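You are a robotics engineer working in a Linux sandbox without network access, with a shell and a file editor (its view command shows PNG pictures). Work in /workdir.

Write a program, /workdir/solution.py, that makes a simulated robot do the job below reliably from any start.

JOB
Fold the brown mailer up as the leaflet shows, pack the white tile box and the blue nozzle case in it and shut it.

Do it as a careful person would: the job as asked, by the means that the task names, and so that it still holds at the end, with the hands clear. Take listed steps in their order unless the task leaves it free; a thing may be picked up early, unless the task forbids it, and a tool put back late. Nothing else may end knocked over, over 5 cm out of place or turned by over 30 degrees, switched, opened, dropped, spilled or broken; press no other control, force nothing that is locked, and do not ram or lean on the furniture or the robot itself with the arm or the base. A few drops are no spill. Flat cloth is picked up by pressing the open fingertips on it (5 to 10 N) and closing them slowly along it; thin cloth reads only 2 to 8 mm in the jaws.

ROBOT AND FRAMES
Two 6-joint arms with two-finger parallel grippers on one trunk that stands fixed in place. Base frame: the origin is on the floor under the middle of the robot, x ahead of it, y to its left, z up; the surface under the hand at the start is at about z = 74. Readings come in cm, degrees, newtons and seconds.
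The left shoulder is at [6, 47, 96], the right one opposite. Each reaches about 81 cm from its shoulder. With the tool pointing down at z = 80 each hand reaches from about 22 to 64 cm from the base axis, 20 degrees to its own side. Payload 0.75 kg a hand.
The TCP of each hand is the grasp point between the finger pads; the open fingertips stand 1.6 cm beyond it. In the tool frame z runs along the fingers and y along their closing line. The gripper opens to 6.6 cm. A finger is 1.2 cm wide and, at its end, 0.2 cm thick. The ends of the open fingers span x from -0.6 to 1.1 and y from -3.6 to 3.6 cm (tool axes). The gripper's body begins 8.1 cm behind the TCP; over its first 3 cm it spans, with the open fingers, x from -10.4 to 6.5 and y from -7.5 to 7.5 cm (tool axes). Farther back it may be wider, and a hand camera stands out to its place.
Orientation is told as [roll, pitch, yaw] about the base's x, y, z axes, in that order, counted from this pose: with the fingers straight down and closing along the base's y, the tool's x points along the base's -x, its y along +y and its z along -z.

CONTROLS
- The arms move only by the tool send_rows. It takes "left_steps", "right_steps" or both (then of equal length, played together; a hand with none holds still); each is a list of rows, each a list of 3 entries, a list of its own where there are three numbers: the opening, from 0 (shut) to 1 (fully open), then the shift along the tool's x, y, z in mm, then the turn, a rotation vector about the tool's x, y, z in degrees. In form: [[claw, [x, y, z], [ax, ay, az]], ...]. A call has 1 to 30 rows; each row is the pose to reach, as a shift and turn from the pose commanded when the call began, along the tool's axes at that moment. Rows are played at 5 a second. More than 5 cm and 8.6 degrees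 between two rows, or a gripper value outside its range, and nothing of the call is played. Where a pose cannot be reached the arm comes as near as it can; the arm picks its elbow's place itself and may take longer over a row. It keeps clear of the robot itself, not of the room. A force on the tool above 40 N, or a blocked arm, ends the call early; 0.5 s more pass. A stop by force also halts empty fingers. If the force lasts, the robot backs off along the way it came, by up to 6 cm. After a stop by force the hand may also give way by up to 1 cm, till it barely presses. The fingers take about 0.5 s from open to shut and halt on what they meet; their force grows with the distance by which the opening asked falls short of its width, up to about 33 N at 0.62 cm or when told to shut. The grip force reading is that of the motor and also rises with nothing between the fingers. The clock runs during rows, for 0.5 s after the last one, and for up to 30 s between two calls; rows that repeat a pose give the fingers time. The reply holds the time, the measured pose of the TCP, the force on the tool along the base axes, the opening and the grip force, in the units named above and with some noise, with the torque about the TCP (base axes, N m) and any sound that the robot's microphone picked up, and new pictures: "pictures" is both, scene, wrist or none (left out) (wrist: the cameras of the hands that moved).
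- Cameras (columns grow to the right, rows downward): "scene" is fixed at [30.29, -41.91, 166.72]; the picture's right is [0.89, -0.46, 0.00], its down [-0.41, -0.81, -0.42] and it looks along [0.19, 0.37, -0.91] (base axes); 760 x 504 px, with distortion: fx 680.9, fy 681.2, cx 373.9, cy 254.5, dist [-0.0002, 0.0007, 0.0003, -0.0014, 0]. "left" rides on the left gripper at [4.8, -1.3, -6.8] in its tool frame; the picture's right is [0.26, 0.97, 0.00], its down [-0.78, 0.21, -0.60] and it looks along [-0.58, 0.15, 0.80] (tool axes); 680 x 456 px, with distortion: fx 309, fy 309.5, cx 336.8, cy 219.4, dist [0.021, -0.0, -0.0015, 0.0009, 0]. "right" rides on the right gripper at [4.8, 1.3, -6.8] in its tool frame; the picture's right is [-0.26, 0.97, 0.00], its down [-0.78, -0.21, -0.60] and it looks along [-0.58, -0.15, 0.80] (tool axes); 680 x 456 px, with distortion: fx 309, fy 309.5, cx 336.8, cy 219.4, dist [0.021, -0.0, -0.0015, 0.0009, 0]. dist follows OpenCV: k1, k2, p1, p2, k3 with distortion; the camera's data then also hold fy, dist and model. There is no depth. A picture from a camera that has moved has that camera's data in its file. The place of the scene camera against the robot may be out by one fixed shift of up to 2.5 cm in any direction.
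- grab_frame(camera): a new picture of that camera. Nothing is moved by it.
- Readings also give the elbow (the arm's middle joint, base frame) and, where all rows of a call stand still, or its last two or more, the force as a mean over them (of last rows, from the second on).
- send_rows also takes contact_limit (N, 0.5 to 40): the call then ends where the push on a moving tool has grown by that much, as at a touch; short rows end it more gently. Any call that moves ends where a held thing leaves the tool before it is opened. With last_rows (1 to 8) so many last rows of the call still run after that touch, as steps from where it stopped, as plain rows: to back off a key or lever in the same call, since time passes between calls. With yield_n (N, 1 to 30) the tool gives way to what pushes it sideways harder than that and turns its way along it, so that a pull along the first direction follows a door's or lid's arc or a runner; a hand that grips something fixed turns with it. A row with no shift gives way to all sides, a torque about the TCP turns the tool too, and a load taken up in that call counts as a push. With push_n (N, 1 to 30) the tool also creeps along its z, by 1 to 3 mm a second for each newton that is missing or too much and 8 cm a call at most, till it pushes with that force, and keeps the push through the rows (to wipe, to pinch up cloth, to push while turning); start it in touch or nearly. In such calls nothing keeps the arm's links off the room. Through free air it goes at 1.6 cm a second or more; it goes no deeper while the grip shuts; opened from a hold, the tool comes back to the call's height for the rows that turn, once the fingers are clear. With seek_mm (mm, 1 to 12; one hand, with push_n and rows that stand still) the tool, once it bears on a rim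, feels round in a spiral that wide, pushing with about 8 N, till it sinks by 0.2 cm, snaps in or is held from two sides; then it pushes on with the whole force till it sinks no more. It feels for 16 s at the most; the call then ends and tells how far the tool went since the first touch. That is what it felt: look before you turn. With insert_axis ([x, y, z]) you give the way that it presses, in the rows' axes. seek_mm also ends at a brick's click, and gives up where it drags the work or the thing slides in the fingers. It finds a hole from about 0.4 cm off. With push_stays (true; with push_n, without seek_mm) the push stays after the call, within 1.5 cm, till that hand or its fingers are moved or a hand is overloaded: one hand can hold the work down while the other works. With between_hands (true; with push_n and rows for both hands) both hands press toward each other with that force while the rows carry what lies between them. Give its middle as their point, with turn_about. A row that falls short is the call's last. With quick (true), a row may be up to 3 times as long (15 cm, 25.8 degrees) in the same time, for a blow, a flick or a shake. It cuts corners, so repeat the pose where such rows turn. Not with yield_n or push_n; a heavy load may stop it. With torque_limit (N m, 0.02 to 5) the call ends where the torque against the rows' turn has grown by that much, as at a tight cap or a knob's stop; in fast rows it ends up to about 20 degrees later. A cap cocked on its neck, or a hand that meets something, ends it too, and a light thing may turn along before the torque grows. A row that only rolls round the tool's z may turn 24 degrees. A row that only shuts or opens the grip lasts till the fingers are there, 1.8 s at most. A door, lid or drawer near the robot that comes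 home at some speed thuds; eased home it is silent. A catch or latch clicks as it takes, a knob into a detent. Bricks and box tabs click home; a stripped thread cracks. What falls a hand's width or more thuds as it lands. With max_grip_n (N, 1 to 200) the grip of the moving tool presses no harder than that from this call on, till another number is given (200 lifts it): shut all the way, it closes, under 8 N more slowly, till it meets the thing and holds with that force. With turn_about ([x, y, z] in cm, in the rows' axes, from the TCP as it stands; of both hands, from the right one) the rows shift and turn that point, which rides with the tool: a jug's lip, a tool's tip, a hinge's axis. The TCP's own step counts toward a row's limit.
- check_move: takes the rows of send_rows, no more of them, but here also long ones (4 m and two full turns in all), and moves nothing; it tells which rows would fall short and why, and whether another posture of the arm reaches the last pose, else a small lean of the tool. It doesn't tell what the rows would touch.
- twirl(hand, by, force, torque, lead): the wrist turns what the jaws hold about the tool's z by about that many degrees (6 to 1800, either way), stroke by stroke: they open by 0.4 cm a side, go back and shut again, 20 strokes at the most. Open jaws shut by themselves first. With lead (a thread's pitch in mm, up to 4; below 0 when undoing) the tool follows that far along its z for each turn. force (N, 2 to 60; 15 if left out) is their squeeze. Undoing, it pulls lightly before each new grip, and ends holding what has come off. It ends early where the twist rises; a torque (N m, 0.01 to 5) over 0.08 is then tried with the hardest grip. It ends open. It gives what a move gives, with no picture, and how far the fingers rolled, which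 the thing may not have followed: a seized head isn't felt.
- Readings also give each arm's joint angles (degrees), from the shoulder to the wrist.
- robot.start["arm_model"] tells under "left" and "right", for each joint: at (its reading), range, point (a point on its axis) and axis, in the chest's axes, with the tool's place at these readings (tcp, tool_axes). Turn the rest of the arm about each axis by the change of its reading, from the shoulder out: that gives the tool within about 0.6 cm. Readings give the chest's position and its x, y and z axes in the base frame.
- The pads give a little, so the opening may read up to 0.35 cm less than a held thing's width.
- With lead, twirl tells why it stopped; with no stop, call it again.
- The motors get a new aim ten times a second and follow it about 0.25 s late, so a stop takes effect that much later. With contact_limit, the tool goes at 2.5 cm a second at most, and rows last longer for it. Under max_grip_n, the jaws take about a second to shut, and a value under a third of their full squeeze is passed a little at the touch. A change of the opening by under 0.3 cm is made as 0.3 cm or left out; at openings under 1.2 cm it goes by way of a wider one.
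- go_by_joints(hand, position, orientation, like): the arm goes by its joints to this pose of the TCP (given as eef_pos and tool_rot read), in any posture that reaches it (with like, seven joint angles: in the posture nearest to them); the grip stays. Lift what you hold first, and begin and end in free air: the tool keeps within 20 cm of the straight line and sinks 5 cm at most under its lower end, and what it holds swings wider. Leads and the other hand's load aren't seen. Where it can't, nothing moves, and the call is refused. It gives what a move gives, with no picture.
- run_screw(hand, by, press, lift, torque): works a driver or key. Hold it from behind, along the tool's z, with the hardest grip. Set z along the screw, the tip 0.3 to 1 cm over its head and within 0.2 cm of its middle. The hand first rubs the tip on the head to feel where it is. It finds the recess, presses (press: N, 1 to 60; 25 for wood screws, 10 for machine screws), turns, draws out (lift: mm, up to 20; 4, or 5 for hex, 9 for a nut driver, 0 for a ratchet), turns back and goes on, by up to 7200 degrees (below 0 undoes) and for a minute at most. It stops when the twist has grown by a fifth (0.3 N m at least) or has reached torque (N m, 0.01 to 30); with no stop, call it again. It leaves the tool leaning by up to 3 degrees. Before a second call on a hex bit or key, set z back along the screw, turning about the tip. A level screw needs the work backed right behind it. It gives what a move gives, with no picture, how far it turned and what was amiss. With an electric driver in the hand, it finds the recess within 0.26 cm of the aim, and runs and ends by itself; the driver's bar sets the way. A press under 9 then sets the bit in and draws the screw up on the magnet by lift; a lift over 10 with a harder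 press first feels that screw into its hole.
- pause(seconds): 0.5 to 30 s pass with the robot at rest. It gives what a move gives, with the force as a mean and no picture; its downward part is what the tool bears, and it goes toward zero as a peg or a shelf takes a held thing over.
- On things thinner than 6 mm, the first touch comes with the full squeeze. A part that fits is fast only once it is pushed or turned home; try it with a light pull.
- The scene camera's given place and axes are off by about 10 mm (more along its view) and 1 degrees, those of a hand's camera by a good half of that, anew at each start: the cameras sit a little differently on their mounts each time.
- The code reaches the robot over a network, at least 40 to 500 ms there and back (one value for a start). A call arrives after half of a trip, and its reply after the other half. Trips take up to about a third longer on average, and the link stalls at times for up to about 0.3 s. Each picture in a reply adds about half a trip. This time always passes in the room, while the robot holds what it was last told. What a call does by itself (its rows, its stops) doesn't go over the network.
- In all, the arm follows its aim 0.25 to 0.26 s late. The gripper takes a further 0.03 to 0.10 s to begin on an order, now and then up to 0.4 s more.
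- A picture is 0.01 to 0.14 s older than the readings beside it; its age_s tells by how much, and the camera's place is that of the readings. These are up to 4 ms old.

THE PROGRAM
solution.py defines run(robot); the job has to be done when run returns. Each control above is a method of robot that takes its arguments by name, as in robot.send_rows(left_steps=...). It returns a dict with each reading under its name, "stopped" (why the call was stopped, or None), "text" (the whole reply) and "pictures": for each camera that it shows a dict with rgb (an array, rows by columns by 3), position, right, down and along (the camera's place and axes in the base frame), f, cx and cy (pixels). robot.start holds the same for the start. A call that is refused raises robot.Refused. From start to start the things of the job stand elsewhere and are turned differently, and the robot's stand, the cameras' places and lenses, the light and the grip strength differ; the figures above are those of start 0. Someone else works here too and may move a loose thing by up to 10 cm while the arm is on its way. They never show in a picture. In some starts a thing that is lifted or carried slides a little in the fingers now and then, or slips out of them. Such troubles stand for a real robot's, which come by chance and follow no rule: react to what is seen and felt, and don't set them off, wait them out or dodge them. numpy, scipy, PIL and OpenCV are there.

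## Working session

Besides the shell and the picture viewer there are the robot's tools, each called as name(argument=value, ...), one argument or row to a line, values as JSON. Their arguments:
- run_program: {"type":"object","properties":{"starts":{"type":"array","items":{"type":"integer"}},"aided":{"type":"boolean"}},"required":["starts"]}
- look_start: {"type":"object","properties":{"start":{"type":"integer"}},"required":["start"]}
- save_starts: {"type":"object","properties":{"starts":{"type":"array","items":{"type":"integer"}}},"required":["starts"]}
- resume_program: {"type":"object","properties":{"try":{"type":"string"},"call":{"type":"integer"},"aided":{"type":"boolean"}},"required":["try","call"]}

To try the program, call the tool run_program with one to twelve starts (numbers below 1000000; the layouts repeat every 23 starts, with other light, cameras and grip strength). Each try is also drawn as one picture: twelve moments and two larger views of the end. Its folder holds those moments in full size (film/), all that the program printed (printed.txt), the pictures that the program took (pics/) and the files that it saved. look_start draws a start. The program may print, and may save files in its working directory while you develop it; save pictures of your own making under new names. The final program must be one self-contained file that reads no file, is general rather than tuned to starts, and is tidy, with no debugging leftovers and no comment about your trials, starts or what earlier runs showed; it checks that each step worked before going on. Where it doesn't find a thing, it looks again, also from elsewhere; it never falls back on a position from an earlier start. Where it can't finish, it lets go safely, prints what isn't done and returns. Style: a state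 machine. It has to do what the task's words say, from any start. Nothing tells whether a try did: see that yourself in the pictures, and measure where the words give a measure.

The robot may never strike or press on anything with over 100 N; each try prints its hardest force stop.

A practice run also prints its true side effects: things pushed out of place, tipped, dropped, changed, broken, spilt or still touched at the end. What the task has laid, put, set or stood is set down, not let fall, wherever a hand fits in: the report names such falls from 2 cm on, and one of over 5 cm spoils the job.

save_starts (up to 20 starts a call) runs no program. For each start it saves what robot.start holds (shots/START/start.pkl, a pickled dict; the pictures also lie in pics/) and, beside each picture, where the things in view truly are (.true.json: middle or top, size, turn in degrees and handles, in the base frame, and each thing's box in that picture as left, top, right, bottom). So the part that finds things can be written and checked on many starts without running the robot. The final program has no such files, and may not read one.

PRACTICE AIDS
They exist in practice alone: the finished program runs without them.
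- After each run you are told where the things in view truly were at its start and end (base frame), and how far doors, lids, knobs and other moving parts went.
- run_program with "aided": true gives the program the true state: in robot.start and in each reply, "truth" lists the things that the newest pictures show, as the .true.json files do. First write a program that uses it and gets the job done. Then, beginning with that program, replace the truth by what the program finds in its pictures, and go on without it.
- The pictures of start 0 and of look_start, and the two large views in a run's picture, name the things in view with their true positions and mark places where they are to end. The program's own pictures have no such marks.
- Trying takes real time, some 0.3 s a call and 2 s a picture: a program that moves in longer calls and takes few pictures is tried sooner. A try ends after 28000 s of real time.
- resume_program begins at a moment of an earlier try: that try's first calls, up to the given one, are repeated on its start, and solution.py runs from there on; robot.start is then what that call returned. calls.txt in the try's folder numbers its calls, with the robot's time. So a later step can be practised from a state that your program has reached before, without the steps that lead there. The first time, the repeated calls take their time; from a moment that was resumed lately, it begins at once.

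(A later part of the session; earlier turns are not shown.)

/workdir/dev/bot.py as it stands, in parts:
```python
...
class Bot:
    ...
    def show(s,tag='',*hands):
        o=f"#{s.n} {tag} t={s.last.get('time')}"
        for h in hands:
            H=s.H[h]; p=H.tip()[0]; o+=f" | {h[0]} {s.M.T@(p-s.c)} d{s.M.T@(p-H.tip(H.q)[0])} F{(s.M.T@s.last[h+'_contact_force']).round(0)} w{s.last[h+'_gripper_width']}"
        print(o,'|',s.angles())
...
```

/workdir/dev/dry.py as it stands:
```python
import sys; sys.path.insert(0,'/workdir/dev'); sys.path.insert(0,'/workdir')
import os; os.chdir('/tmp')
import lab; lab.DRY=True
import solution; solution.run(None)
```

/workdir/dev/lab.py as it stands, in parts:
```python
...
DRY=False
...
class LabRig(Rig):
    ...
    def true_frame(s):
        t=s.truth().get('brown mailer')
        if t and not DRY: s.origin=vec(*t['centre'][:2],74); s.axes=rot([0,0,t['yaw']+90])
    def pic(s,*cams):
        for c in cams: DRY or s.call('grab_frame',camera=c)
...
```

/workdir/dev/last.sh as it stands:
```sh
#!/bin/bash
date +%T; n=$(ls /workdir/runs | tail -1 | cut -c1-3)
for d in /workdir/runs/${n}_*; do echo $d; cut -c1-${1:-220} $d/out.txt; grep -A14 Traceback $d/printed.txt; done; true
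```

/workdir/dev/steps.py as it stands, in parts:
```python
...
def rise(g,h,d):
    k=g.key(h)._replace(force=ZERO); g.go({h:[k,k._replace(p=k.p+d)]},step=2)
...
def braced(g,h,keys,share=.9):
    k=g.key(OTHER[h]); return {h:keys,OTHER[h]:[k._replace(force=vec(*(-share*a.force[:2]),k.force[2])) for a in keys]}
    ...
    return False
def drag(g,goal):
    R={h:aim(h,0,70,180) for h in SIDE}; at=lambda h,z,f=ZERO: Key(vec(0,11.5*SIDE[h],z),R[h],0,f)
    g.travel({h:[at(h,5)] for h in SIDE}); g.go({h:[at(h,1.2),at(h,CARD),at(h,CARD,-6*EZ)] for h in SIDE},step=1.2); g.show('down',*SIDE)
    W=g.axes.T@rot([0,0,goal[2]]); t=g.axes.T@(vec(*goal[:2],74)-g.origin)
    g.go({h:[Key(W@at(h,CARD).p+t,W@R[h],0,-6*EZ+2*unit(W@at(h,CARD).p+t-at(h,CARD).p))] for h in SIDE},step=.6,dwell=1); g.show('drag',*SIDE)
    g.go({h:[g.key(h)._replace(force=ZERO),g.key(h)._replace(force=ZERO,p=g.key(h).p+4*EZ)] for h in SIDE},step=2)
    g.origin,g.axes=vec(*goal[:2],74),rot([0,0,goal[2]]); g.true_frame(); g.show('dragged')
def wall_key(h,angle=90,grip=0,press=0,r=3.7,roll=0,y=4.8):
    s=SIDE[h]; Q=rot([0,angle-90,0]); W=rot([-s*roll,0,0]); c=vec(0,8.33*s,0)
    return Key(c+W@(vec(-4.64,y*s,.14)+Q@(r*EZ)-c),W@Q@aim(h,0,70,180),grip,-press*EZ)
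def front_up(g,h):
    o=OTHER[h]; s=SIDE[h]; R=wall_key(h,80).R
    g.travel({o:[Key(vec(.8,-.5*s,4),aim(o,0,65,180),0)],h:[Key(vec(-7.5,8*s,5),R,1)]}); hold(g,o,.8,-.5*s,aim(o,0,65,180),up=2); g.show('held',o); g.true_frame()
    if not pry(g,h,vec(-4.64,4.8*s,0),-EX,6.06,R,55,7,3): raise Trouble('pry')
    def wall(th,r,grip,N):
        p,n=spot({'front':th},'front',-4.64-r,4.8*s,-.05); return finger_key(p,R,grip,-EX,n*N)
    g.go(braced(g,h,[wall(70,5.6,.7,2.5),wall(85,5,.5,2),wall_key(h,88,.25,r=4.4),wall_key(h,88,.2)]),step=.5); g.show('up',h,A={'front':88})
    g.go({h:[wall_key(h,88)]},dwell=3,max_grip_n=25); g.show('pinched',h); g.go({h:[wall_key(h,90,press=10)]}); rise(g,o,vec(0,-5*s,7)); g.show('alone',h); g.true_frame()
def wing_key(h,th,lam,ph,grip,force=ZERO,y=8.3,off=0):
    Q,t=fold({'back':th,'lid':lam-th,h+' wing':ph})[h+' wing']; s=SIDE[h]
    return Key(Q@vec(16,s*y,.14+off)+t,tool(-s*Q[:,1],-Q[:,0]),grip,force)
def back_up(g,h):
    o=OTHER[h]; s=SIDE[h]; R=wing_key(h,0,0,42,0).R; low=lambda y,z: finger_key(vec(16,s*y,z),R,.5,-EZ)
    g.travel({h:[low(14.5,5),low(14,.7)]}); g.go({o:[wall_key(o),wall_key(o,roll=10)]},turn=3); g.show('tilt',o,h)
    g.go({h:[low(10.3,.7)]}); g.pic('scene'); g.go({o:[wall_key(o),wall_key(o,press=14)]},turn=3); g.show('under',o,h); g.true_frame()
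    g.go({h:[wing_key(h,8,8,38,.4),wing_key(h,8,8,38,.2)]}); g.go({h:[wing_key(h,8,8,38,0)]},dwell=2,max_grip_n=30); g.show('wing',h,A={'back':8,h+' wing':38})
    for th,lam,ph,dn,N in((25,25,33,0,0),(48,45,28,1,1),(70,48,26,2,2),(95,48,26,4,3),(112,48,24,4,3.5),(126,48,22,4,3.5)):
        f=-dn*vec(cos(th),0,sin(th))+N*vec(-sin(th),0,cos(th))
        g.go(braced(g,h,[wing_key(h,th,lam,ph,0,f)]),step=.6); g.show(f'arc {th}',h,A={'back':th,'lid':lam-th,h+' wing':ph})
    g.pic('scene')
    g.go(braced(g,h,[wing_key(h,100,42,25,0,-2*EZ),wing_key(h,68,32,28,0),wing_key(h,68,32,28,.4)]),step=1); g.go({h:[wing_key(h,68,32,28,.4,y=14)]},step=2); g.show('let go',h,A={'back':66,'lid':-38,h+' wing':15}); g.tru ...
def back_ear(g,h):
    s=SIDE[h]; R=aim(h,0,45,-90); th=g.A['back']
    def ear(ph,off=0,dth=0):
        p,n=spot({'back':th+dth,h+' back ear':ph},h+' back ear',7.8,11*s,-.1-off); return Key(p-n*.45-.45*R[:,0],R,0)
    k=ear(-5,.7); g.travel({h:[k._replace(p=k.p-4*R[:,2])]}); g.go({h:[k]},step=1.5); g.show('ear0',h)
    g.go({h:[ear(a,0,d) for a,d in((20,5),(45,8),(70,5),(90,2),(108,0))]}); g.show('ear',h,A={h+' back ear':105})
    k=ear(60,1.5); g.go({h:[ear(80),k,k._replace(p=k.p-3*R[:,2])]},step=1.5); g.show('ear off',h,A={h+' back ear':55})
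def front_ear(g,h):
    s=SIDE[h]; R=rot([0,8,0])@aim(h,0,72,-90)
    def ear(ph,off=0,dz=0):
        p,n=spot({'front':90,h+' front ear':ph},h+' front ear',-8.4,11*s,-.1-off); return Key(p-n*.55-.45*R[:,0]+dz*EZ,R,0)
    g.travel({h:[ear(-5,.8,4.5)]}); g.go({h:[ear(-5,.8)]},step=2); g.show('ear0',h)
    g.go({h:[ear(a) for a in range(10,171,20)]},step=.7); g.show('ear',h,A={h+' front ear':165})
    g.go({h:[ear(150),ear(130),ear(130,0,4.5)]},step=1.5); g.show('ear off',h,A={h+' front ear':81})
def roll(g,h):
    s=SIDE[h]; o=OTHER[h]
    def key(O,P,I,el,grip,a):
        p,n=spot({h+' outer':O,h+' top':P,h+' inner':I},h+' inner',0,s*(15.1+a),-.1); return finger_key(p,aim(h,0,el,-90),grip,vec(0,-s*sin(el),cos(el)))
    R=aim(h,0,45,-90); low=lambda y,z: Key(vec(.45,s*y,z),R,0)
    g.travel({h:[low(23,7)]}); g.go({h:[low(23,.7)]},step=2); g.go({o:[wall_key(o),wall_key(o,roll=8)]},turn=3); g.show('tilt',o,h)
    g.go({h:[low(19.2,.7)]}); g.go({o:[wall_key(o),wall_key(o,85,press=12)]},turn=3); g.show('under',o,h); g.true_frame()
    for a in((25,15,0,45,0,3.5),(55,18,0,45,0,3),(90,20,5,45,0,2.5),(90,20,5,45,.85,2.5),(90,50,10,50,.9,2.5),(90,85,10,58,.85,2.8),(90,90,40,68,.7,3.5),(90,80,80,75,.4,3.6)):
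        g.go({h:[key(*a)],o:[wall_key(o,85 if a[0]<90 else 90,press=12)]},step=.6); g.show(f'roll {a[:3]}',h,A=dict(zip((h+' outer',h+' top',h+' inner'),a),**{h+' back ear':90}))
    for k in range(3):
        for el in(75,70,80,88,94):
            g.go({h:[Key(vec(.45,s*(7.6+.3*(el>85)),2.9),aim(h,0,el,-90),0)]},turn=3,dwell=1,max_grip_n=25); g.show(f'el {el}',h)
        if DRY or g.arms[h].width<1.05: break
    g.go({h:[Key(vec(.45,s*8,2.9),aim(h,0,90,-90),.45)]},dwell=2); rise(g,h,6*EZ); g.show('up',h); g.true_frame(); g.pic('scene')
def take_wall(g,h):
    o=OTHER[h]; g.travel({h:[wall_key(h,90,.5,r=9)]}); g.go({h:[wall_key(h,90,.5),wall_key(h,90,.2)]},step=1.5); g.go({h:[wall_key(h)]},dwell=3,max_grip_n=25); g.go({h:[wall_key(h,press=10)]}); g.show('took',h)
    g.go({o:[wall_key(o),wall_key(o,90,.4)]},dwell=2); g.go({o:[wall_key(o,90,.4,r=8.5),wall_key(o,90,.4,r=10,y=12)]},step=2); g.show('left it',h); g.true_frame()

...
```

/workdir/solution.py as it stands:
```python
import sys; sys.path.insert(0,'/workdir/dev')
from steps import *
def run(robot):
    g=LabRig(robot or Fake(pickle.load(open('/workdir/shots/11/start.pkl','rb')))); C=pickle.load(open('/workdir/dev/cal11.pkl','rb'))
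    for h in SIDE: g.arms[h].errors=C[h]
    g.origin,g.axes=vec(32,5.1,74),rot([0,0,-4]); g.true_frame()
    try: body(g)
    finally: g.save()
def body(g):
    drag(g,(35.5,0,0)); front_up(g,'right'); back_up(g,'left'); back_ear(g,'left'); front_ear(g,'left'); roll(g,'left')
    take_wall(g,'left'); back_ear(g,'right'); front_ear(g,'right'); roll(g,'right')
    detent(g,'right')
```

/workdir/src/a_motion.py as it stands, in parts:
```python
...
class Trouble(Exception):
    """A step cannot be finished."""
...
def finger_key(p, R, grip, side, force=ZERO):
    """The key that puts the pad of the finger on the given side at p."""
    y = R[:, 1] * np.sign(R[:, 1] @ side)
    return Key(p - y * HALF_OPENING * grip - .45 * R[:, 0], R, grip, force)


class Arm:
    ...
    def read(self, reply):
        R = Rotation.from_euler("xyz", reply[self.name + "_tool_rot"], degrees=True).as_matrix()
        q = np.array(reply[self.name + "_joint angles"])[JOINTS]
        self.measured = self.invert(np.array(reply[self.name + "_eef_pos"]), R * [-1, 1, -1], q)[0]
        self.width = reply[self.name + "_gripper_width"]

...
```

```bash
cd /workdir; dev/last.sh 230
```

```text
11:42:26
/workdir/runs/035_start11
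#2 down t=5.7 |l[-0.1 11.7  0.3] d[-0.1  0.2  0. ] F[ 1  1 12] w0.0 |r[ -0.2 -11.8   0.3] d[-0.2 -0.3  0. ] F[ -7 -14  19] w0.0 |box[32.0, 5.1] -4 
#3 drag t=9.3 |l[3.2 6.8 0.3] d[0.2 0.2 0. ] F[-7  7  7] w0.0 |r[  5.1 -17.    0.3] d[ 0.4 -0.7  0. ] F[1 5 0] w0.0 |box[35.7, 0.2] 0 
#4 dragged t=11.1 |box[35.7, 0.1] 0 
#7 held t=15.8 |l[1.  0.5 0.3] d[ 0.2 -0.  -0. ] F[-1 -2 19] w0.0 |box[35.7, 0.1] 0 
#9 edge t=22.1 |r[-7.1 -5.2  1.4] d[ 0.2  0.  -0.1] F[-11   2 -10] w6.59 |box[35.7, 0.3] 2 F=6
#10 pried t=26.4 |r[-4.5 -5.1  5.8] d[0.3 0.2 0.5] F[-8 -3 -3] w6.59 |box[35.7, 0.3] 2 F=56
#11 up t=29.0 |r[-4.5 -4.6  4.1] d[0.3 0.2 0.3] F[-4 -6  4] w1.33 |box[35.7, 0.3] 2 F=34
#12 pinched t=31.2 |r[-4.5 -4.6  4.1] d[0.3 0.2 0.3] F[-5 -6  3] w0.0 |box[35.7, 0.3] 2 F=34
#14 alone t=35.0 |r[-5.1 -5.7  2.6] d[-0.4 -0.9 -1.3] F[-4 -5  3] w0.0 |box[35.9, 0.1] 3 F=34
#16 tilt t=41.3 |r[-4.5 -5.6  4.5] d[ 0.1 -0.   0.1] F[ 7  9 -7] w0.0 |l[16.9 12.8  2.3] d[ 0.4 -0.1  0.4] F[-8  3  5] w3.31 |box[35.9, 0.1] 3 F=34
#19 under t=46.4 |r[-5.1 -5.9  2.2] d[-0.5 -1.1 -1.6] F[ 0 -1  3] w0.0 |l[16.8  9.   2. ] d[ 0.4 -0.2  0.1] F[-9  6  4] w3.31 |box[35.9, 0.1] 3 F=34
#21 wing t=49.8 |l[15.8  8.   2.1] d[-0.  -0.1 -0.3] F[12 -5 -9] w0.0 |box[35.9, 0.1] 3 F=34
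#22 arc 25 t=52.0 |l[14.6  8.1  5.4] d[-0.1 -0.  -0.1] F[ 9 -6 -9] w0.0 |box[35.9, 0.1] 3 F=34
#23 arc 48 t=54.4 |l[11.2  7.6  8.5] d[-0.9 -0.6 -0.3] F[ 9 -5 -9] w0.0 |box[35.9, 0.1] 3 F=34
#24 arc 70 t=56.4 |l[8.2 7.3 9.4] d[-1.7 -0.9 -0.7] F[ 8 -5 -9] w0.0 |box[35.9, 0.1] 3 F=34
#25 arc 95 t=58.3 |l[5.2 7.7 9.1] d[-2.  -0.5 -1.4] F[ 6 -5 -9] w0.0 |box[35.9, 0.1] 3 F=34
#26 arc 112 t=59.8 |l[3.8 8.  8.5] d[-1.7 -0.2 -1.5] F[ 3 -2  5] w0.0 |box[35.9, 0.1] 3 F=34
#27 arc 126 t=61.3 |l[3.3 8.3 7.9] d[-1.   0.1 -1.4] F[ 3 -2  4] w0.0 |box[35.9, 0.1] 3 F=34
#30 let go t=66.6 |l[ 9.8 13.1 11.4] d[ 0.1 -0.1  0.1] F[ 8 -5 -8] w2.61 |box[35.9, 0.1] 3 F=34
  !! 32 ['stopped in row 3 (left hand): the force on the tool passed its limit at 41 N (the readings are from after the stop); the commanded pose is now the measured one']
#32 ear0 t=70.5 |l[ 8.8 11.7  0.4] d[-0. -0. -0.] F[ 1 -1  2] w0.0 |box[36.0, -0.5] 2 F=34
#33 ear t=73.7 |l[8.3 8.  3. ] d[ 0.1  0.3 -0.2] F[-7  6  4] w0.0 |box[36.0, -0.5] 2 F=34
#34 ear off t=75.8 |l[ 8.1 13.9  3.4] d[-0.1  0.4 -0.3] F[ 7 -5 -8] w0.0 |box[36.0, -0.5] 2 F=34
#36 ear0 t=79.4 |l[-5.9 11.2  3.6] d[ 0.1  0.4 -0.3] F[ 2 -2  3] w0.0 |box[36.0, -0.5] 2 F=34
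#37 ear t=84.2 |l[-2.8  5.6  3.6] d[ 0.1  0.4 -0.3] F[-6  8  4] w0.0 |box[36.0, -0.5] 2 F=34
#38 ear off t=86.2 |l[-1.2  7.2  7.9] d[ 0.2  0.5 -0.4] F[ 1 -2 -7] w0.0 |box[36.0, -0.5] 2 F=34
#41 tilt t=92.2 |r[-4.5 -5.4  4.3] d[ 0.2 -0.1  0. ] F[ 9  9 -6] w0.0 |l[ 0.7 23.3  0.5] d[ 0.2  0.3 -0.2] F[-5  2  6] w0.0 |box[36.0, -0.5] 2 F=34
#43 under t=96.3 |r[-5.9 -6.   2.2] d[-0.9 -1.2 -1.6] F[ 7  7 -6] w0.0 |l[ 0.6 19.3  0.6] d[ 0.2  0.1 -0.1] F[-5  4  6] w0.0 |box[36.0, -0.5] 2 F=34
#44 roll (25, 15, 0) t=99.0 |l[ 0.5 17.5  5.1] d[ 0.1  0.3 -0.1] F[-1  2 -7] w0.0 |box[36.0, -0.5] 2 F=34
#45 roll (55, 18, 0) t=101.7 |l[ 0.5 13.5  8.5] d[ 0.1  0.4 -0.1] F[ 1  0 -8] w0.0 |box[36.0, -0.5] 2 F=34
#46 roll (90, 20, 5) t=104.7 |l[0.5 7.8 9. ] d[ 0.   0.5 -0.2] F[-7  5  3] w0.0 |box[36.0, -0.5] 2 F=34
#47 roll (90, 20, 5) t=106.6 |l[0.5 9.7 7. ] d[ 0.   0.5 -0.3] F[ 2 -2  5] w5.58 |box[36.0, -0.5] 2 F=34
#48 roll (90, 50, 10) t=108.2 |l[0.6 8.4 6.1] d[ 0.2  0.4 -0.1] F[-7  6  3] w5.89 |box[36.0, -0.5] 2 F=34
#49 roll (90, 85, 10) t=110.2 |l[0.7 7.6 4.6] d[ 0.2  0.3 -0.2] F[-8  7  2] w5.58 |box[36.0, -0.5] 2 F=34
#50 roll (90, 90, 40) t=111.8 |l[0.4 7.3 3.1] d[-0.1  0.3 -0.2] F[-7  8  3] w4.6 |box[36.0, -0.5] 2 F=34
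#51 roll (90, 80, 80) t=113.1 |l[0.4 7.9 2.5] d[-0.1  0.4 -0.3] F[-9  9  2] w2.61 |box[36.0, -0.5] 2 F=34
#52 el 75 t=114.4 |l[0.4 8.  2.4] d[-0.1  0.4 -0.5] F[ 2 -3 -5] w0.0 |box[36.0, -0.5] 2 F=34
#53 el 70 t=116.0 |l[0.5 8.1 2.4] d[ 0.1  0.5 -0.5] F[  8 -10  -6] w0.0 |box[36.0, -0.5] 2 F=34
#54 el 80 t=117.9 |l[0.5 8.  2.6] d[ 0.1  0.4 -0.3] F[-8  9  2] w0.0 |box[36.0, -0.5] 2 F=34
#55 el 88 t=119.7 |l[0.7 8.5 2.7] d[ 0.2  0.6 -0.2] F[-7 11  2] w0.0 |box[36.0, -0.5] 2 F=34
#56 el 94 t=121.4 |l[0.5 8.4 2.6] d[ 0.1  0.5 -0.3] F[-8 11  2] w0.0 |box[36.0, -0.5] 2 F=34
#58 up t=124.6 |l[0.5 8.5 8.3] d[ 0.   0.5 -0.6] F[ 1 -1 -7] w3.0 |box[36.0, -0.5] 2 F=34
#63 took t=135.0 |l[-4.9  6.4  2. ] d[-0.3  1.6 -1.8] F[1 0 3] w0.0 |box[36.0, -0.5] 2 F=34
#65 left it t=139.5 |l[-5.   6.5  1.9] d[-0.4  1.7 -1.9] F[0 0 3] w0.0 |box[36.0, -0.5] 2 F=34
#67 ear0 t=144.6 |r[ 10.  -10.9   0.9] d[1.8 0.  2.4] F[-10 -10  30] w0.0 |box[36.0, -0.5] 2 F=34
#68 ear t=148.1 |r[ 8.3 -7.6  3.4] d[0.1 0.2 0.2] F[-8 -6  6] w0.0 |box[35.8, -0.3] 1 F=34
#69 ear off t=150.3 |r[  8.  -13.4   3.7] d[-0.3  0.1 -0.1] F[  9   6 -10] w0.0 |box[35.8, -0.3] 1 F=34
#71 ear0 t=154.0 |r[ -6.1 -10.7   3.9] d[-0.1  0.1  0. ] F[2 0 4] w0.0 |box[35.8, -0.3] 1 F=34
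#72 ear t=158.8 |r[-2.8 -5.1  4. ] d[0.1 0.1 0.2] F[5 5 0] w0.0 |box[35.8, -0.3] 1 F=34
#73 ear off t=160.7 |r[-1.2 -7.   8.5] d[ 0.2 -0.3  0.2] F[ 1  1 -8] w0.0 |box[35.8, -0.3] 1 F=34
#76 tilt t=166.2 |l[-4.5  5.9  3.9] d[ 0.2  0.5 -0.4] F[ 6 -9 -7] w0.0 |r[  0.5 -22.8   0.9] d[0.  0.2 0.2] F[-4 -2  6] w0.0 |box[35.8, -0.3] 1 F=34
#78 under t=170.3 |l[-5.4  6.4  2.3] d[-0.4  1.6 -1.6] F[ 4 -7 -1] w0.0 |r[  0.5 -18.9   0.9] d[0.  0.3 0.2] F[-6 -3  5] w0.0 |box[35.8, -0.3] 1 F=34
#79 roll (25, 15, 0) t=173.1 |r[  0.4 -17.1   5.4] d[-0.1  0.1  0.2] F[  8   3 -10] w0.0 |box[35.8, -0.3] 1 F=34
#80 roll (55, 18, 0) t=175.9 |r[  0.5 -13.    8.9] d[0.1 0.1 0.3] F[ 1  0 -7] w0.0 |box[35.8, -0.3] 1 F=34
#81 roll (90, 20, 5) t=178.8 |r[ 0.6 -7.   9.5] d[0.1 0.2 0.3] F[-6 -5  4] w0.0 |box[35.8, -0.3] 1 F=34
#82 roll (90, 20, 5) t=180.7 |r[ 0.3 -9.2  7.3] d[-0.1  0.1  0. ] F[1 1 4] w5.58 |box[35.8, -0.3] 1 F=34
#83 roll (90, 50, 10) t=182.3 |r[ 0.6 -7.9  6.5] d[0.1 0.1 0.3] F[-7 -6  4] w5.89 |box[35.8, -0.3] 1 F=34
#84 roll (90, 85, 10) t=183.9 |r[ 0.4 -7.1  5.1] d[-0.1  0.1  0.2] F[-5 -6  4] w5.58 |box[35.8, -0.3] 1 F=34
#85 roll (90, 90, 40) t=185.6 |r[ 0.4 -6.9  3.5] d[-0.   0.1  0.2] F[-5 -6  4] w4.6 |box[35.8, -0.3] 1 F=34
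#86 roll (90, 80, 80) t=187.0 |r[ 0.5 -7.3  3. ] d[0.  0.2 0.3] F[-6 -9  3] w2.61 |box[35.8, -0.3] 1 F=34
#87 el 75 t=188.4 |r[ 0.5 -7.4  2.9] d[0.  0.2 0. ] F[ 5  6 -6] w0.0 |box[35.8, -0.3] 1 F=34
#88 el 70 t=190.0 |r[ 0.4 -7.7  2.8] d[-0.  -0.1 -0.1] F[ 8  9 -6] w0.0 |box[35.8, -0.3] 1 F=34
#89 el 80 t=191.9 |r[ 0.5 -7.4  3.1] d[0.  0.2 0.2] F[-8 -9  3] w0.0 |box[35.8, -0.3] 1 F=34
#90 el 88 t=193.7 |r[ 0.5 -7.7  3.2] d[0.  0.2 0.3] F[ -7 -10   2] w0.0 |box[35.8, -0.3] 1 F=34
#91 el 94 t=195.4 |r[ 0.5 -7.7  3.1] d[0.1 0.2 0.2] F[ -8 -11   3] w0.0 |box[35.8, -0.3] 1 F=34
#93 up t=198.6 |r[ 0.6 -7.9  8.9] d[0.1 0.1 0. ] F[ 1  1 -8] w3.0 |box[35.8, -0.3] 1 F=34
#99 moved t=210.1 |l[-4.5 -3.   1.4] d[ 0.1  1.8 -2.4] F[0 0 3] w0.0 |box[35.8, -0.3] 1 F=34
#101 wing t=214.6 |r[18.8 -9.9  3. ] d[ 2.8 -1.7  2.4] F[-15 -15  26] w0.0 |box[35.8, -0.3] 1 F=34
#102 push -0.0 0 t=216.3 |r[17.7 -9.7  3.1] d[ 1.9 -1.5  1.4] F[ 9 -3  4] w0.0 |l[-4.7 -2.9  1.2] d[-0.   1.9 -2.6] F[0 0 2] w0.0 |box[35.8, -0.3] 1 F=34
#103 push 6.0 1.5 t=217.9 |r[16.3 -8.7  2.9] d[ 0.5 -0.5  0.6] F[11  0  0] w0.0 |l[-3.9 -2.4  1.2] d[ 0.7  2.4 -2.7] F[-1  2  3] w0.0 |box[35.8, -0.3] 1 F=34
#104 push 80 3 t=222.8 |r[ 8.6 -7.4  7. ] d[-2.2  0.8 -0.7] F[11  5 -9] w0.0 |l[-2.8 -2.   1. ] d[ 1.8  2.8 -2.8] F[-5  9  3] w0.0 |box[35.8, -0.3] 1 F=34
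#105 push 86 4 t=224.4 |r[ 7.3 -7.1  7. ] d[-2.8  1.1 -0.7] F[10  4 -9] w0.0 |l[-2.2 -1.8  1. ] d[ 2.4  3.  -2.9] F[ 0 -2  2] w0.0 |box[35.8, -0.3] 1 F=34
#106 push 90 5 t=226.0 |r[ 6.4 -6.9  6.7] d[-3.3  1.3 -1.1] F[10  4 -8] w0.0 |l[-1.5 -1.4  1. ] d[ 3.2  3.4 -2.9] F[-5  9  4] w0.0 |box[35.8, -0.3] 1 F=34
#107 push 90 8 t=227.6 |r[ 4.5 -6.2  6.2] d[-5.2  2.  -1.6] F[ 7  4 -8] w0.0 |l[ 0.7 -0.5  1. ] d[ 5.3  4.3 -2.8] F[0 1 3] w0.0 |box[35.8, -0.3] 1 F=34
#108 push 90 11 t=229.1 |r[ 2.7 -5.5  5.8] d[-7.   2.7 -2. ] F[ 7  5 -7] w0.0 |l[2.9 0.6 1.1] d[ 7.5  5.4 -2.8] F[-1  1  2] w0.0 |box[35.8, -0.3] 1 F=34
#109 push 90 14 t=230.7 |r[ 0.7 -5.1  5.4] d[-8.9  3.1 -2.4] F[ 5  5 -6] w0.0 |l[5.  1.8 1.1] d[ 9.6  6.6 -2.7] F[ 4 -5  0] w0.0 |box[35.8, -0.3] 1 F=34
#111 pushed t=236.3 |r[  6.5 -13.2  12.1] d[-0.   0.2  0.1] F[ 8  5 -9] w2.61 |box[35.8, -0.3] 1 F=34
```

```bash
cd /workdir; python3 - <<'EOF'
s=open('dev/steps.py').read()
a=s.index('def pry'); b=s.index('def drag')
s=s[:a]+'''def need(ok,what):
    if not DRY and not ok: raise Trouble(what)
def pry(g,h,R,t0,top,F=7,T=2.5):
    s=SIDE[h]; hinge=vec(-4.64,4.8*s,0); L=6.06; c=min(1.3,L*sin(t0)*1.3)
    d=lambda t: vec(-cos(t),0,sin(t)); f=lambda t: -F*np.interp(t,(15,60),(1,.45))*d(t)+T*min(1,(t-t0)/10)*d(t+90)
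    def at(t,dx=0,dz=0,f=ZERO,grip=1):
        k=finger_key(hinge+L*d(t)+c*R[:,2]+vec(-dx,0,dz),R,grip,-EX,f); k.p[2]=max(k.p[2],finger_key(vec(0,0,dz),R,grip,-EX).p[2]); return k
    down=-2*EZ*(t0<10); dz=-.15*(t0<10)
    g.go({h:[at(t0,.8,2.5),at(t0,.6,.8)]},step=2)
    seq=[at(t0,.55,z) for z in(.4,.1,dz)]+[at(t0,v,dz,down) for v in(.4,.2,0)]+[at(t0,0,dz,down+f(t0)*k) for k in(.25,.5,.75,1,1)]
    ts=t0+np.degrees(np.r_[np.arange(0,1.1,.15),np.arange(1.3,9,.3)]/L); ts=ts[ts<=top]
    g.go(braced(g,h,seq+[at(t,f=f(t),grip=np.interp(t,(50,85),(1,.5))) for t in ts])); g.show('pried',h,A={'front':top}); t=ts[-1]
    if top<80: g.go(braced(g,h,[at(t,f=f(t)*.5),at(t),at(t,.5),at(t,1.2)])); g.show('off',h,A={'front':9}); g.true_frame()
'''+s[b:]
a=s.index("    if not pry(g,h,vec"); b=s.index("def wing_key")
s=s[:a]+'''    for k in range(4):
        t0=max(0,g.A.get('front',0)); pry(g,h,R,t0,85 if t0>4 else 30)
        if t0>4: break
    g.go(braced(g,h,[wall_key(h,86,.3,r=4.2),wall_key(h,88,.2)]),step=.4); g.show('up',h,A={'front':88})
    g.go({h:[wall_key(h,88)]},dwell=3,max_grip_n=25); g.show('pinched',h); need(g.arms[h].width>.1,'pinch'); g.go({h:[wall_key(h,90,press=10)]}); rise(g,o,vec(0,-5*s,7)); g.show('alone',h); g.true_frame()
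'''+s[b:]
s=s.replace("A={'back':8,h+' wing':38})\n","A={'back':8,h+' wing':38}); need(g.arms[h].width>.1,'wing')\n")
s=s.replace("A={'back':66,'lid':-38,h+' wing':15}); g.true_frame()\n","A={'back':66,'lid':-38,h+' wing':15}); g.true_frame(); need(g.A['back']>50,'back')\n")
s=s.replace("A={h+' back ear':55})\n","A={h+' back ear':55}); need(g.A[h+' back ear']>25,'ear')\n").replace("A={h+' front ear':81})\n","A={h+' front ear':81}); need(g.A[h+' front ear']>65,'ear')\n")
s=s.replace("g.show('up',h); g.true_frame(); g.pic('scene')\n","g.show('up',h); g.true_frame(); g.pic('scene'); need(g.A[h+' outer']>80,'latch')\n")
s=s.replace("g.show('under',o,h); g.true_frame()\n    for a","g.show('under',o,h); g.true_frame(); need(sum(g.A.get(h+k,0) for k in(' outer',' top',' inner'))>4,'under')\n    for a")
s=s.replace("g.show('took',h)\n","g.show('took',h); need(g.arms[h].width>.1,'pinch')\n")
open('dev/steps.py','w').write(s)
EOF
python3 dev/dry.py | cut -c1-200 | head -12
```

```text
down t=6 apart=16.5 | l [ 0.  11.5  0.3] q[ 39  27 120  43  26  89]  | r [ -0.  -11.5   0.3] q[ 54  34 106  25  23 125] 
drag t=9 apart=16.5 | l [3.  6.6 0.3] q[ 42  33 108  35  29 105]  | r [  4.6 -16.3   0.3] q[ 44  33 108  31  26 106] 
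dragged t=11 apart=16.5
held t=15 apart=7.1 | l [0.8 0.5 0.3] q[ 50  44  87  33  33 116] 
pried t=22 apart=4.3 | r [-6.6 -5.2  3.4] q[ 62  28 111   2  17 146] tip-/F=-0.0
off t=24 apart=4.4 | r [-7.8 -5.2  3.4] q[ 63  27 112   0  17 149] 
pried t=35 apart=3.0 | r [-3.4 -4.8  5. ] q[ 58  28 105   5  22 140] tip-/F=-0.1 f-/F=-0.0
up t=38 apart=3.3 | r [-4.8 -4.8  3.8] q[ 56  30 103  19  28 129] tip+/F=0.5 tip-/F=0.5 f+/F=0.5 f-/F=0.5
pinched t=39 apart=3.3 | r [-4.8 -4.8  3.8] q[ 56  30 103  19  28 129] tip+/F=-0.1 tip-/F=-0.1 f+/F=-0.1 f-/F=-0.1
alone t=43 apart=6.2 | r [-4.6 -4.8  3.8] q[ 55  31 102  21  30 127] tip+/F=-0.0 tip-/F=-0.3 f+/F=0.0 f-/F=-0.4
tilt t=49 apart=24.3 | r [-4.6 -5.5  4.4] q[ 52  28 111  49  22  97] tip+/F=0.0 tip-/F=-0.3 f+/F=0.0 f+/rFE=0.2 f-/F=-0.4 f-/rFE=0.2 | l [16.4 12.9  1.9] q[ 20  50  82  69  49 -27] 
under t=53 apart=19.3 | r [-4.6 -4.8  3.8] q[ 55  31 102  21  30 127] tip+/F=-0.0 tip-/F=-0.3 f+/F=0.0 f-/F=-0.4 | l [16.4  9.2  1.9] q[ 24  52  77  69  48 -22] 
```

run_program(
  starts=[11],
  aided=true,
)

```text
start 11: the program crashed; ended at 78 s after 33 calls; force stops 0; side effects: lab mailer front is still touched; picture: runs/036_start11/film.png
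truly, at the start (base frame, cm): brown mailer middle [32.0, 5.1, 74.1], turned -94.0 degrees; white tile box middle [40.5, 28.8, 74.8], turned -66.0 degrees; brown mailer inside top [32.4, 5.1, 74.3], turned -94.0 degrees; blue nozzle case middle [42.2, -24.0, 74.9], turned -121.0 degrees; brown mailer right inner wall middle [30.8, -13.0, 74.1], turned to -0.0 degrees (shut 90.0, open 0.0); brown mailer right wall top middle [31.0, -9.7, 74.1], turned to -0.0 degrees (shut 90.0, open 0.0); brown mailer left inner wall middle [33.2, 23.1, 74.1], turned to -0.0 degrees (shut 90.0, open 0.0); brown mailer right outer wall middle [31.2, -6.3, 74.1], turned to -0.0 degrees (shut 90.0, open 0.0); brown mailer right back ear middle [38.9, -5.4, 74.1], turned to 0.0 degrees (shut 90.0, open 0.0); brown mailer left wall top middle [33.0, 19.8, 74.1], turned to -0.0 degrees (shut 90.0, open 0.0); brown mailer left back ear middle [40.2, 14.6, 74.1], turned to 0.0 degrees (shut 90.0, open 0.0); brown mailer left outer wall middle [32.8, 16.5, 74.1], turned to -0.0 degrees (shut 90.0, open 0.0); brown mailer right front ear middle [23.8, -4.4, 74.1], turned to -0.0 degrees (shut 90.0, open 0.0); brown mailer left lid wing middle [47.8, 13.5, 74.1], turned to 0.0 degrees (shut 90.0, open 0.0); brown mailer right lid wing middle [46.5, -5.3, 74.1], turned to 0.0 degrees (shut 90.0, open 0.0); brown mailer back wall middle [39.7, 4.6, 74.1], turned to -0.0 degrees (shut 90.0, open 0.0)
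truly, at the end (base frame, cm): brown mailer middle [35.8, -0.1, 74.1], turned -86.0 degrees; white tile box middle [40.5, 28.8, 74.8], turned -66.0 degrees; brown mailer inside top [36.2, 0.0, 74.3], turned -86.0 degrees; blue nozzle case middle [42.2, -24.0, 74.9], turned -121.0 degrees; brown mailer front wall middle [31.1, -0.4, 77.2], turned to 88.6 degrees (shut 90.0, open 0.0); brown mailer right front ear middle [31.7, -10.3, 77.0], turned to 0.0 degrees (shut 90.0, open 0.0); brown mailer left lid wing middle [48.2, 10.0, 80.6], turned to 17.3 degrees (shut 90.0, open 0.0); brown mailer right outer wall middle [36.5, -11.4, 74.2], turned to 0.7 degrees (shut 90.0, open 0.0); brown mailer left back ear middle [42.2, 10.4, 75.8], turned to 0.1 degrees (shut 90.0, open 0.0); brown mailer right wall top middle [36.7, -14.8, 74.2], turned to 1.2 degrees (shut 90.0, open 0.0); brown mailer right back ear middle [43.4, -9.6, 75.8], turned to 1.3 degrees (shut 90.0, open 0.0); brown mailer back wall middle [43.0, 0.4, 75.9], turned to 34.1 degrees (shut 90.0, open 0.0); brown mailer right inner wall middle [36.9, -18.1, 74.4], turned to 0.1 degrees (shut 90.0, open 0.0); brown mailer left front ear middle [30.5, 9.6, 77.0], turned to -0.0 degrees (shut 90.0, open 0.0); brown mailer left wall top middle [34.9, 14.7, 74.2], turned to 0.2 degrees (shut 90.0, open 0.0); brown mailer left outer wall middle [35.1, 11.3, 74.2], turned to 0.7 degrees (shut 90.0, open 0.0)
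truly, parts that move: brown mailer right inner wall turns from 90 (shut) to 0 (open) degrees: -0 at the start, -0 to 0.2 on the way, 0.1 at the end; brown mailer right wall top turns from 90 (shut) to 0 (open) degrees: -0 at the start, -0 to 3.3 on the way, 1.2 at the end; brown mailer left inner wall turns from 90 (shut) to 0 (open) degrees: -0 at the start, -0 to -0 on the way, 0 at the end; brown mailer right outer wall turns from 90 (shut) to 0 (open) degrees: -0 at the start, -0 to 3.4 on the way, 0.7 at the end; brown mailer right back ear turns from 90 (shut) to 0 (open) degrees: 0 at the start, 0 to 1.4 on the way, 1.3 at the end; brown mailer left wall top turns from 90 (shut) to 0 (open) degrees: -0 at the start, -0 to 0.2 on the way, 0.2 at the end; brown mailer left back ear turns from 90 (shut) to 0 (open) degrees: 0 at the start, 0 to 0.1 on the way, 0.1 at the end; brown mailer left outer wall turns from 90 (shut) to 0 (open) degrees: -0 at the start, -0 to 2.5 on the way, 0.7 at the end
Traceback (most recent call last):
  File "solution.py", line 7, in run
    try: body(g)
         ~~~~^^^
  File "solution.py", line 10, in body
    drag(g,(35.5,0,0)); front_up(g,'right'); back_up(g,'left'); back_ear(g,'left'); front_ear(g,'left'); roll(g,'left')
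                                             ~~~~~~~^^^^^^^^^^
  File "/workdir/dev/steps.py", line 51, in back_up
    g.go(braced(g,h,[wing_key(h,100,42,25,0,-2*EZ),wing_key(h,68,32,28,0),wing_key(h,68,32,28,.4)]),step=1); g.go({h:[wing_key(h,68,32,28,.4,y=14)]},step=2); g.show('let go',h,A={'back':66,'lid':-38,h+' wing':15}); g.true_frame(); need(g.A['back']>50,'back')
                                                                                                                                                                                                                                       ~~~~^^^^^^^^^^^^^^^^^^^^^^^
  File "/workdir/dev/steps.py", line 9, in need
    if not DRY and not ok: raise Trouble(what)
                           ^^^^^^^^^^^^^^^^^^^
lab.Trouble: back
```

```bash
cd /workdir; dev/last.sh 230
```

```text
11:51:38
/workdir/runs/036_start11
#2 down t=5.8 |l[-0.1 11.7  0.3] d[-0.1  0.2  0. ] F[ 1  0 13] w0.0 |r[ -0.2 -11.8   0.3] d[-0.2 -0.3  0. ] F[ -5 -11  18] w0.0 |box[32.0, 5.1] -4 
#3 drag t=9.3 |l[3.2 6.8 0.3] d[0.2 0.2 0. ] F[-8  7  8] w0.0 |r[  5.4 -17.3   0.3] d[ 0.7 -0.9  0.1] F[3 5 1] w0.0 |box[35.6, 0.2] 0 
#4 dragged t=11.1 |box[35.6, 0.2] 0 
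#7 held t=15.8 |l[0.8 0.5 0.3] d[ 0.  0. -0.] F[-4  2 21] w0.0 |box[35.6, 0.2] 0 
#9 pried t=23.6 |r[-6.4 -5.2  3.5] d[0.2 0.  0.1] F[-9  0 -9] w6.59 |box[35.7, 0.4] 2 F=27
#10 off t=25.7 |r[-7.8 -5.3  3.7] d[ 0.  -0.1  0.3] F[ 6 10 -7] w6.59 |box[35.7, 0.4] 2 F=8
#13 pried t=37.4 |r[-3.2 -5.3  5. ] d[ 0.2 -0.5 -0.1] F[-7 -4 -2] w3.51 |box[35.8, 0.4] 3 F=85
#14 up t=39.8 |r[-5.2 -4.6  4. ] d[-0.4  0.2  0.2] F[-8 -9  3] w1.36 |box[35.8, 0.4] 3 F=76
#15 pinched t=41.9 |r[-4.8 -4.6  4. ] d[-0.   0.2  0.2] F[-4 -3  1] w0.23 |box[35.8, 0.4] 3 F=85
#17 alone t=45.8 |r[-4.6 -4.7  4. ] d[0.1 0.1 0.2] F[-5 -6 13] w0.23 |box[35.9, 0.2] 2 F=87
#19 tilt t=51.9 |r[-4.8 -5.3  4.8] d[-0.1  0.3  0.4] F[ 6  9 -3] w0.23 |l[16.7 12.8  2. ] d[ 0.3 -0.1  0.1] F[-7  4  3] w3.31 |box[35.8, 0.0] 3 t7 rO=3 rP=3 F=88
#22 under t=57.1 |r[-4.6 -4.8  4. ] d[0.  0.  0.2] F[-1 -2 20] w0.23 |l[16.8  9.   1.8] d[ 0.3 -0.2 -0.1] F[-8  5  5] w3.31 |box[36.1, -0.1] 2 t1 F=89 B=4 lW=9
#24 wing t=60.6 |l[16.4  8.7  2. ] d[ 0.6  0.6 -0.4] F[11 -4 -2] w0.2 |box[36.1, -0.2] 1 F=88 L=3 lW=38
#25 arc 25 t=62.8 |l[15.5  8.8  5.3] d[ 0.8  0.7 -0.2] F[11 -6 -9] w0.2 |box[36.1, -0.2] 1 t4 F=92 B=9 L=8 lW=34
#26 arc 48 t=65.1 |l[13.3  9.1  9.3] d[1.3 1.  0.6] F[13 -2 -5] w0.2 |box[35.9, -0.1] 2 t12 lO=2 rO=3 F=101 B=15 L=14 lW=30
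#27 arc 70 t=67.0 |l[11.2  9.6 10.3] d[1.3 1.4 0.2] F[14  1 -4] w0.2 |box[35.8, 0.0] 3 t6 F=96 B=40 L=3 lW=27
#28 arc 95 t=69.0 |l[ 8.8  9.7 10.7] d[1.6 1.5 0.2] F[15 -1  0] w0.2 |box[35.7, 0.0] 4 F=91 B=66 L=-12 lW=27
#29 arc 112 t=70.5 |l[ 8.   9.8 10.9] d[2.5 1.6 0.9] F[14  3 17] w0.27 |box[35.7, 0.0] 4 F=91 B=72 L=-13 lW=24
#30 arc 126 t=72.0 |l[ 7.5  9.8 11.1] d[3.2 1.6 1.8] F[14  1 24] w0.35 |box[35.7, 0.0] 4 F=90 B=74 L=-12 lW=22
#33 let go t=77.3 |l[ 9.6 13.1 11.5] d[-0.1 -0.1  0.2] F[ 8 -5 -8] w2.65 |box[35.8, -0.1] 4 F=89 B=34 lW=17
Traceback (most recent call last):
  File "solution.py", line 7, in run
    try: body(g)
         ~~~~^^^
  File "solution.py", line 10, in body
    drag(g,(35.5,0,0)); front_up(g,'right'); back_up(g,'left'); back_ear(g,'left'); front_ear(g,'left'); roll(g,'left')
                                             ~~~~~~~^^^^^^^^^^
  File "/workdir/dev/steps.py", line 51, in back_up
    g.go(braced(g,h,[wing_key(h,100,42,25,0,-2*EZ),wing_key(h,68,32,28,0),wing_key(h,68,32,28,.4)]),step=1); g.go({h:[wing_key(h,68,32,28,.4,y=14)]},step=2); g.show('let go',h,A={'back':66,'lid':-38,h+' wing':15}); g.true_frame(); need(g.A['back']>50,'back')
                                                                                                                                                                                                                                       ~~~~^^^^^^^^^^^^^^^^^^^^^^^
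  File "/workdir/dev/steps.py", line 9, in need
```

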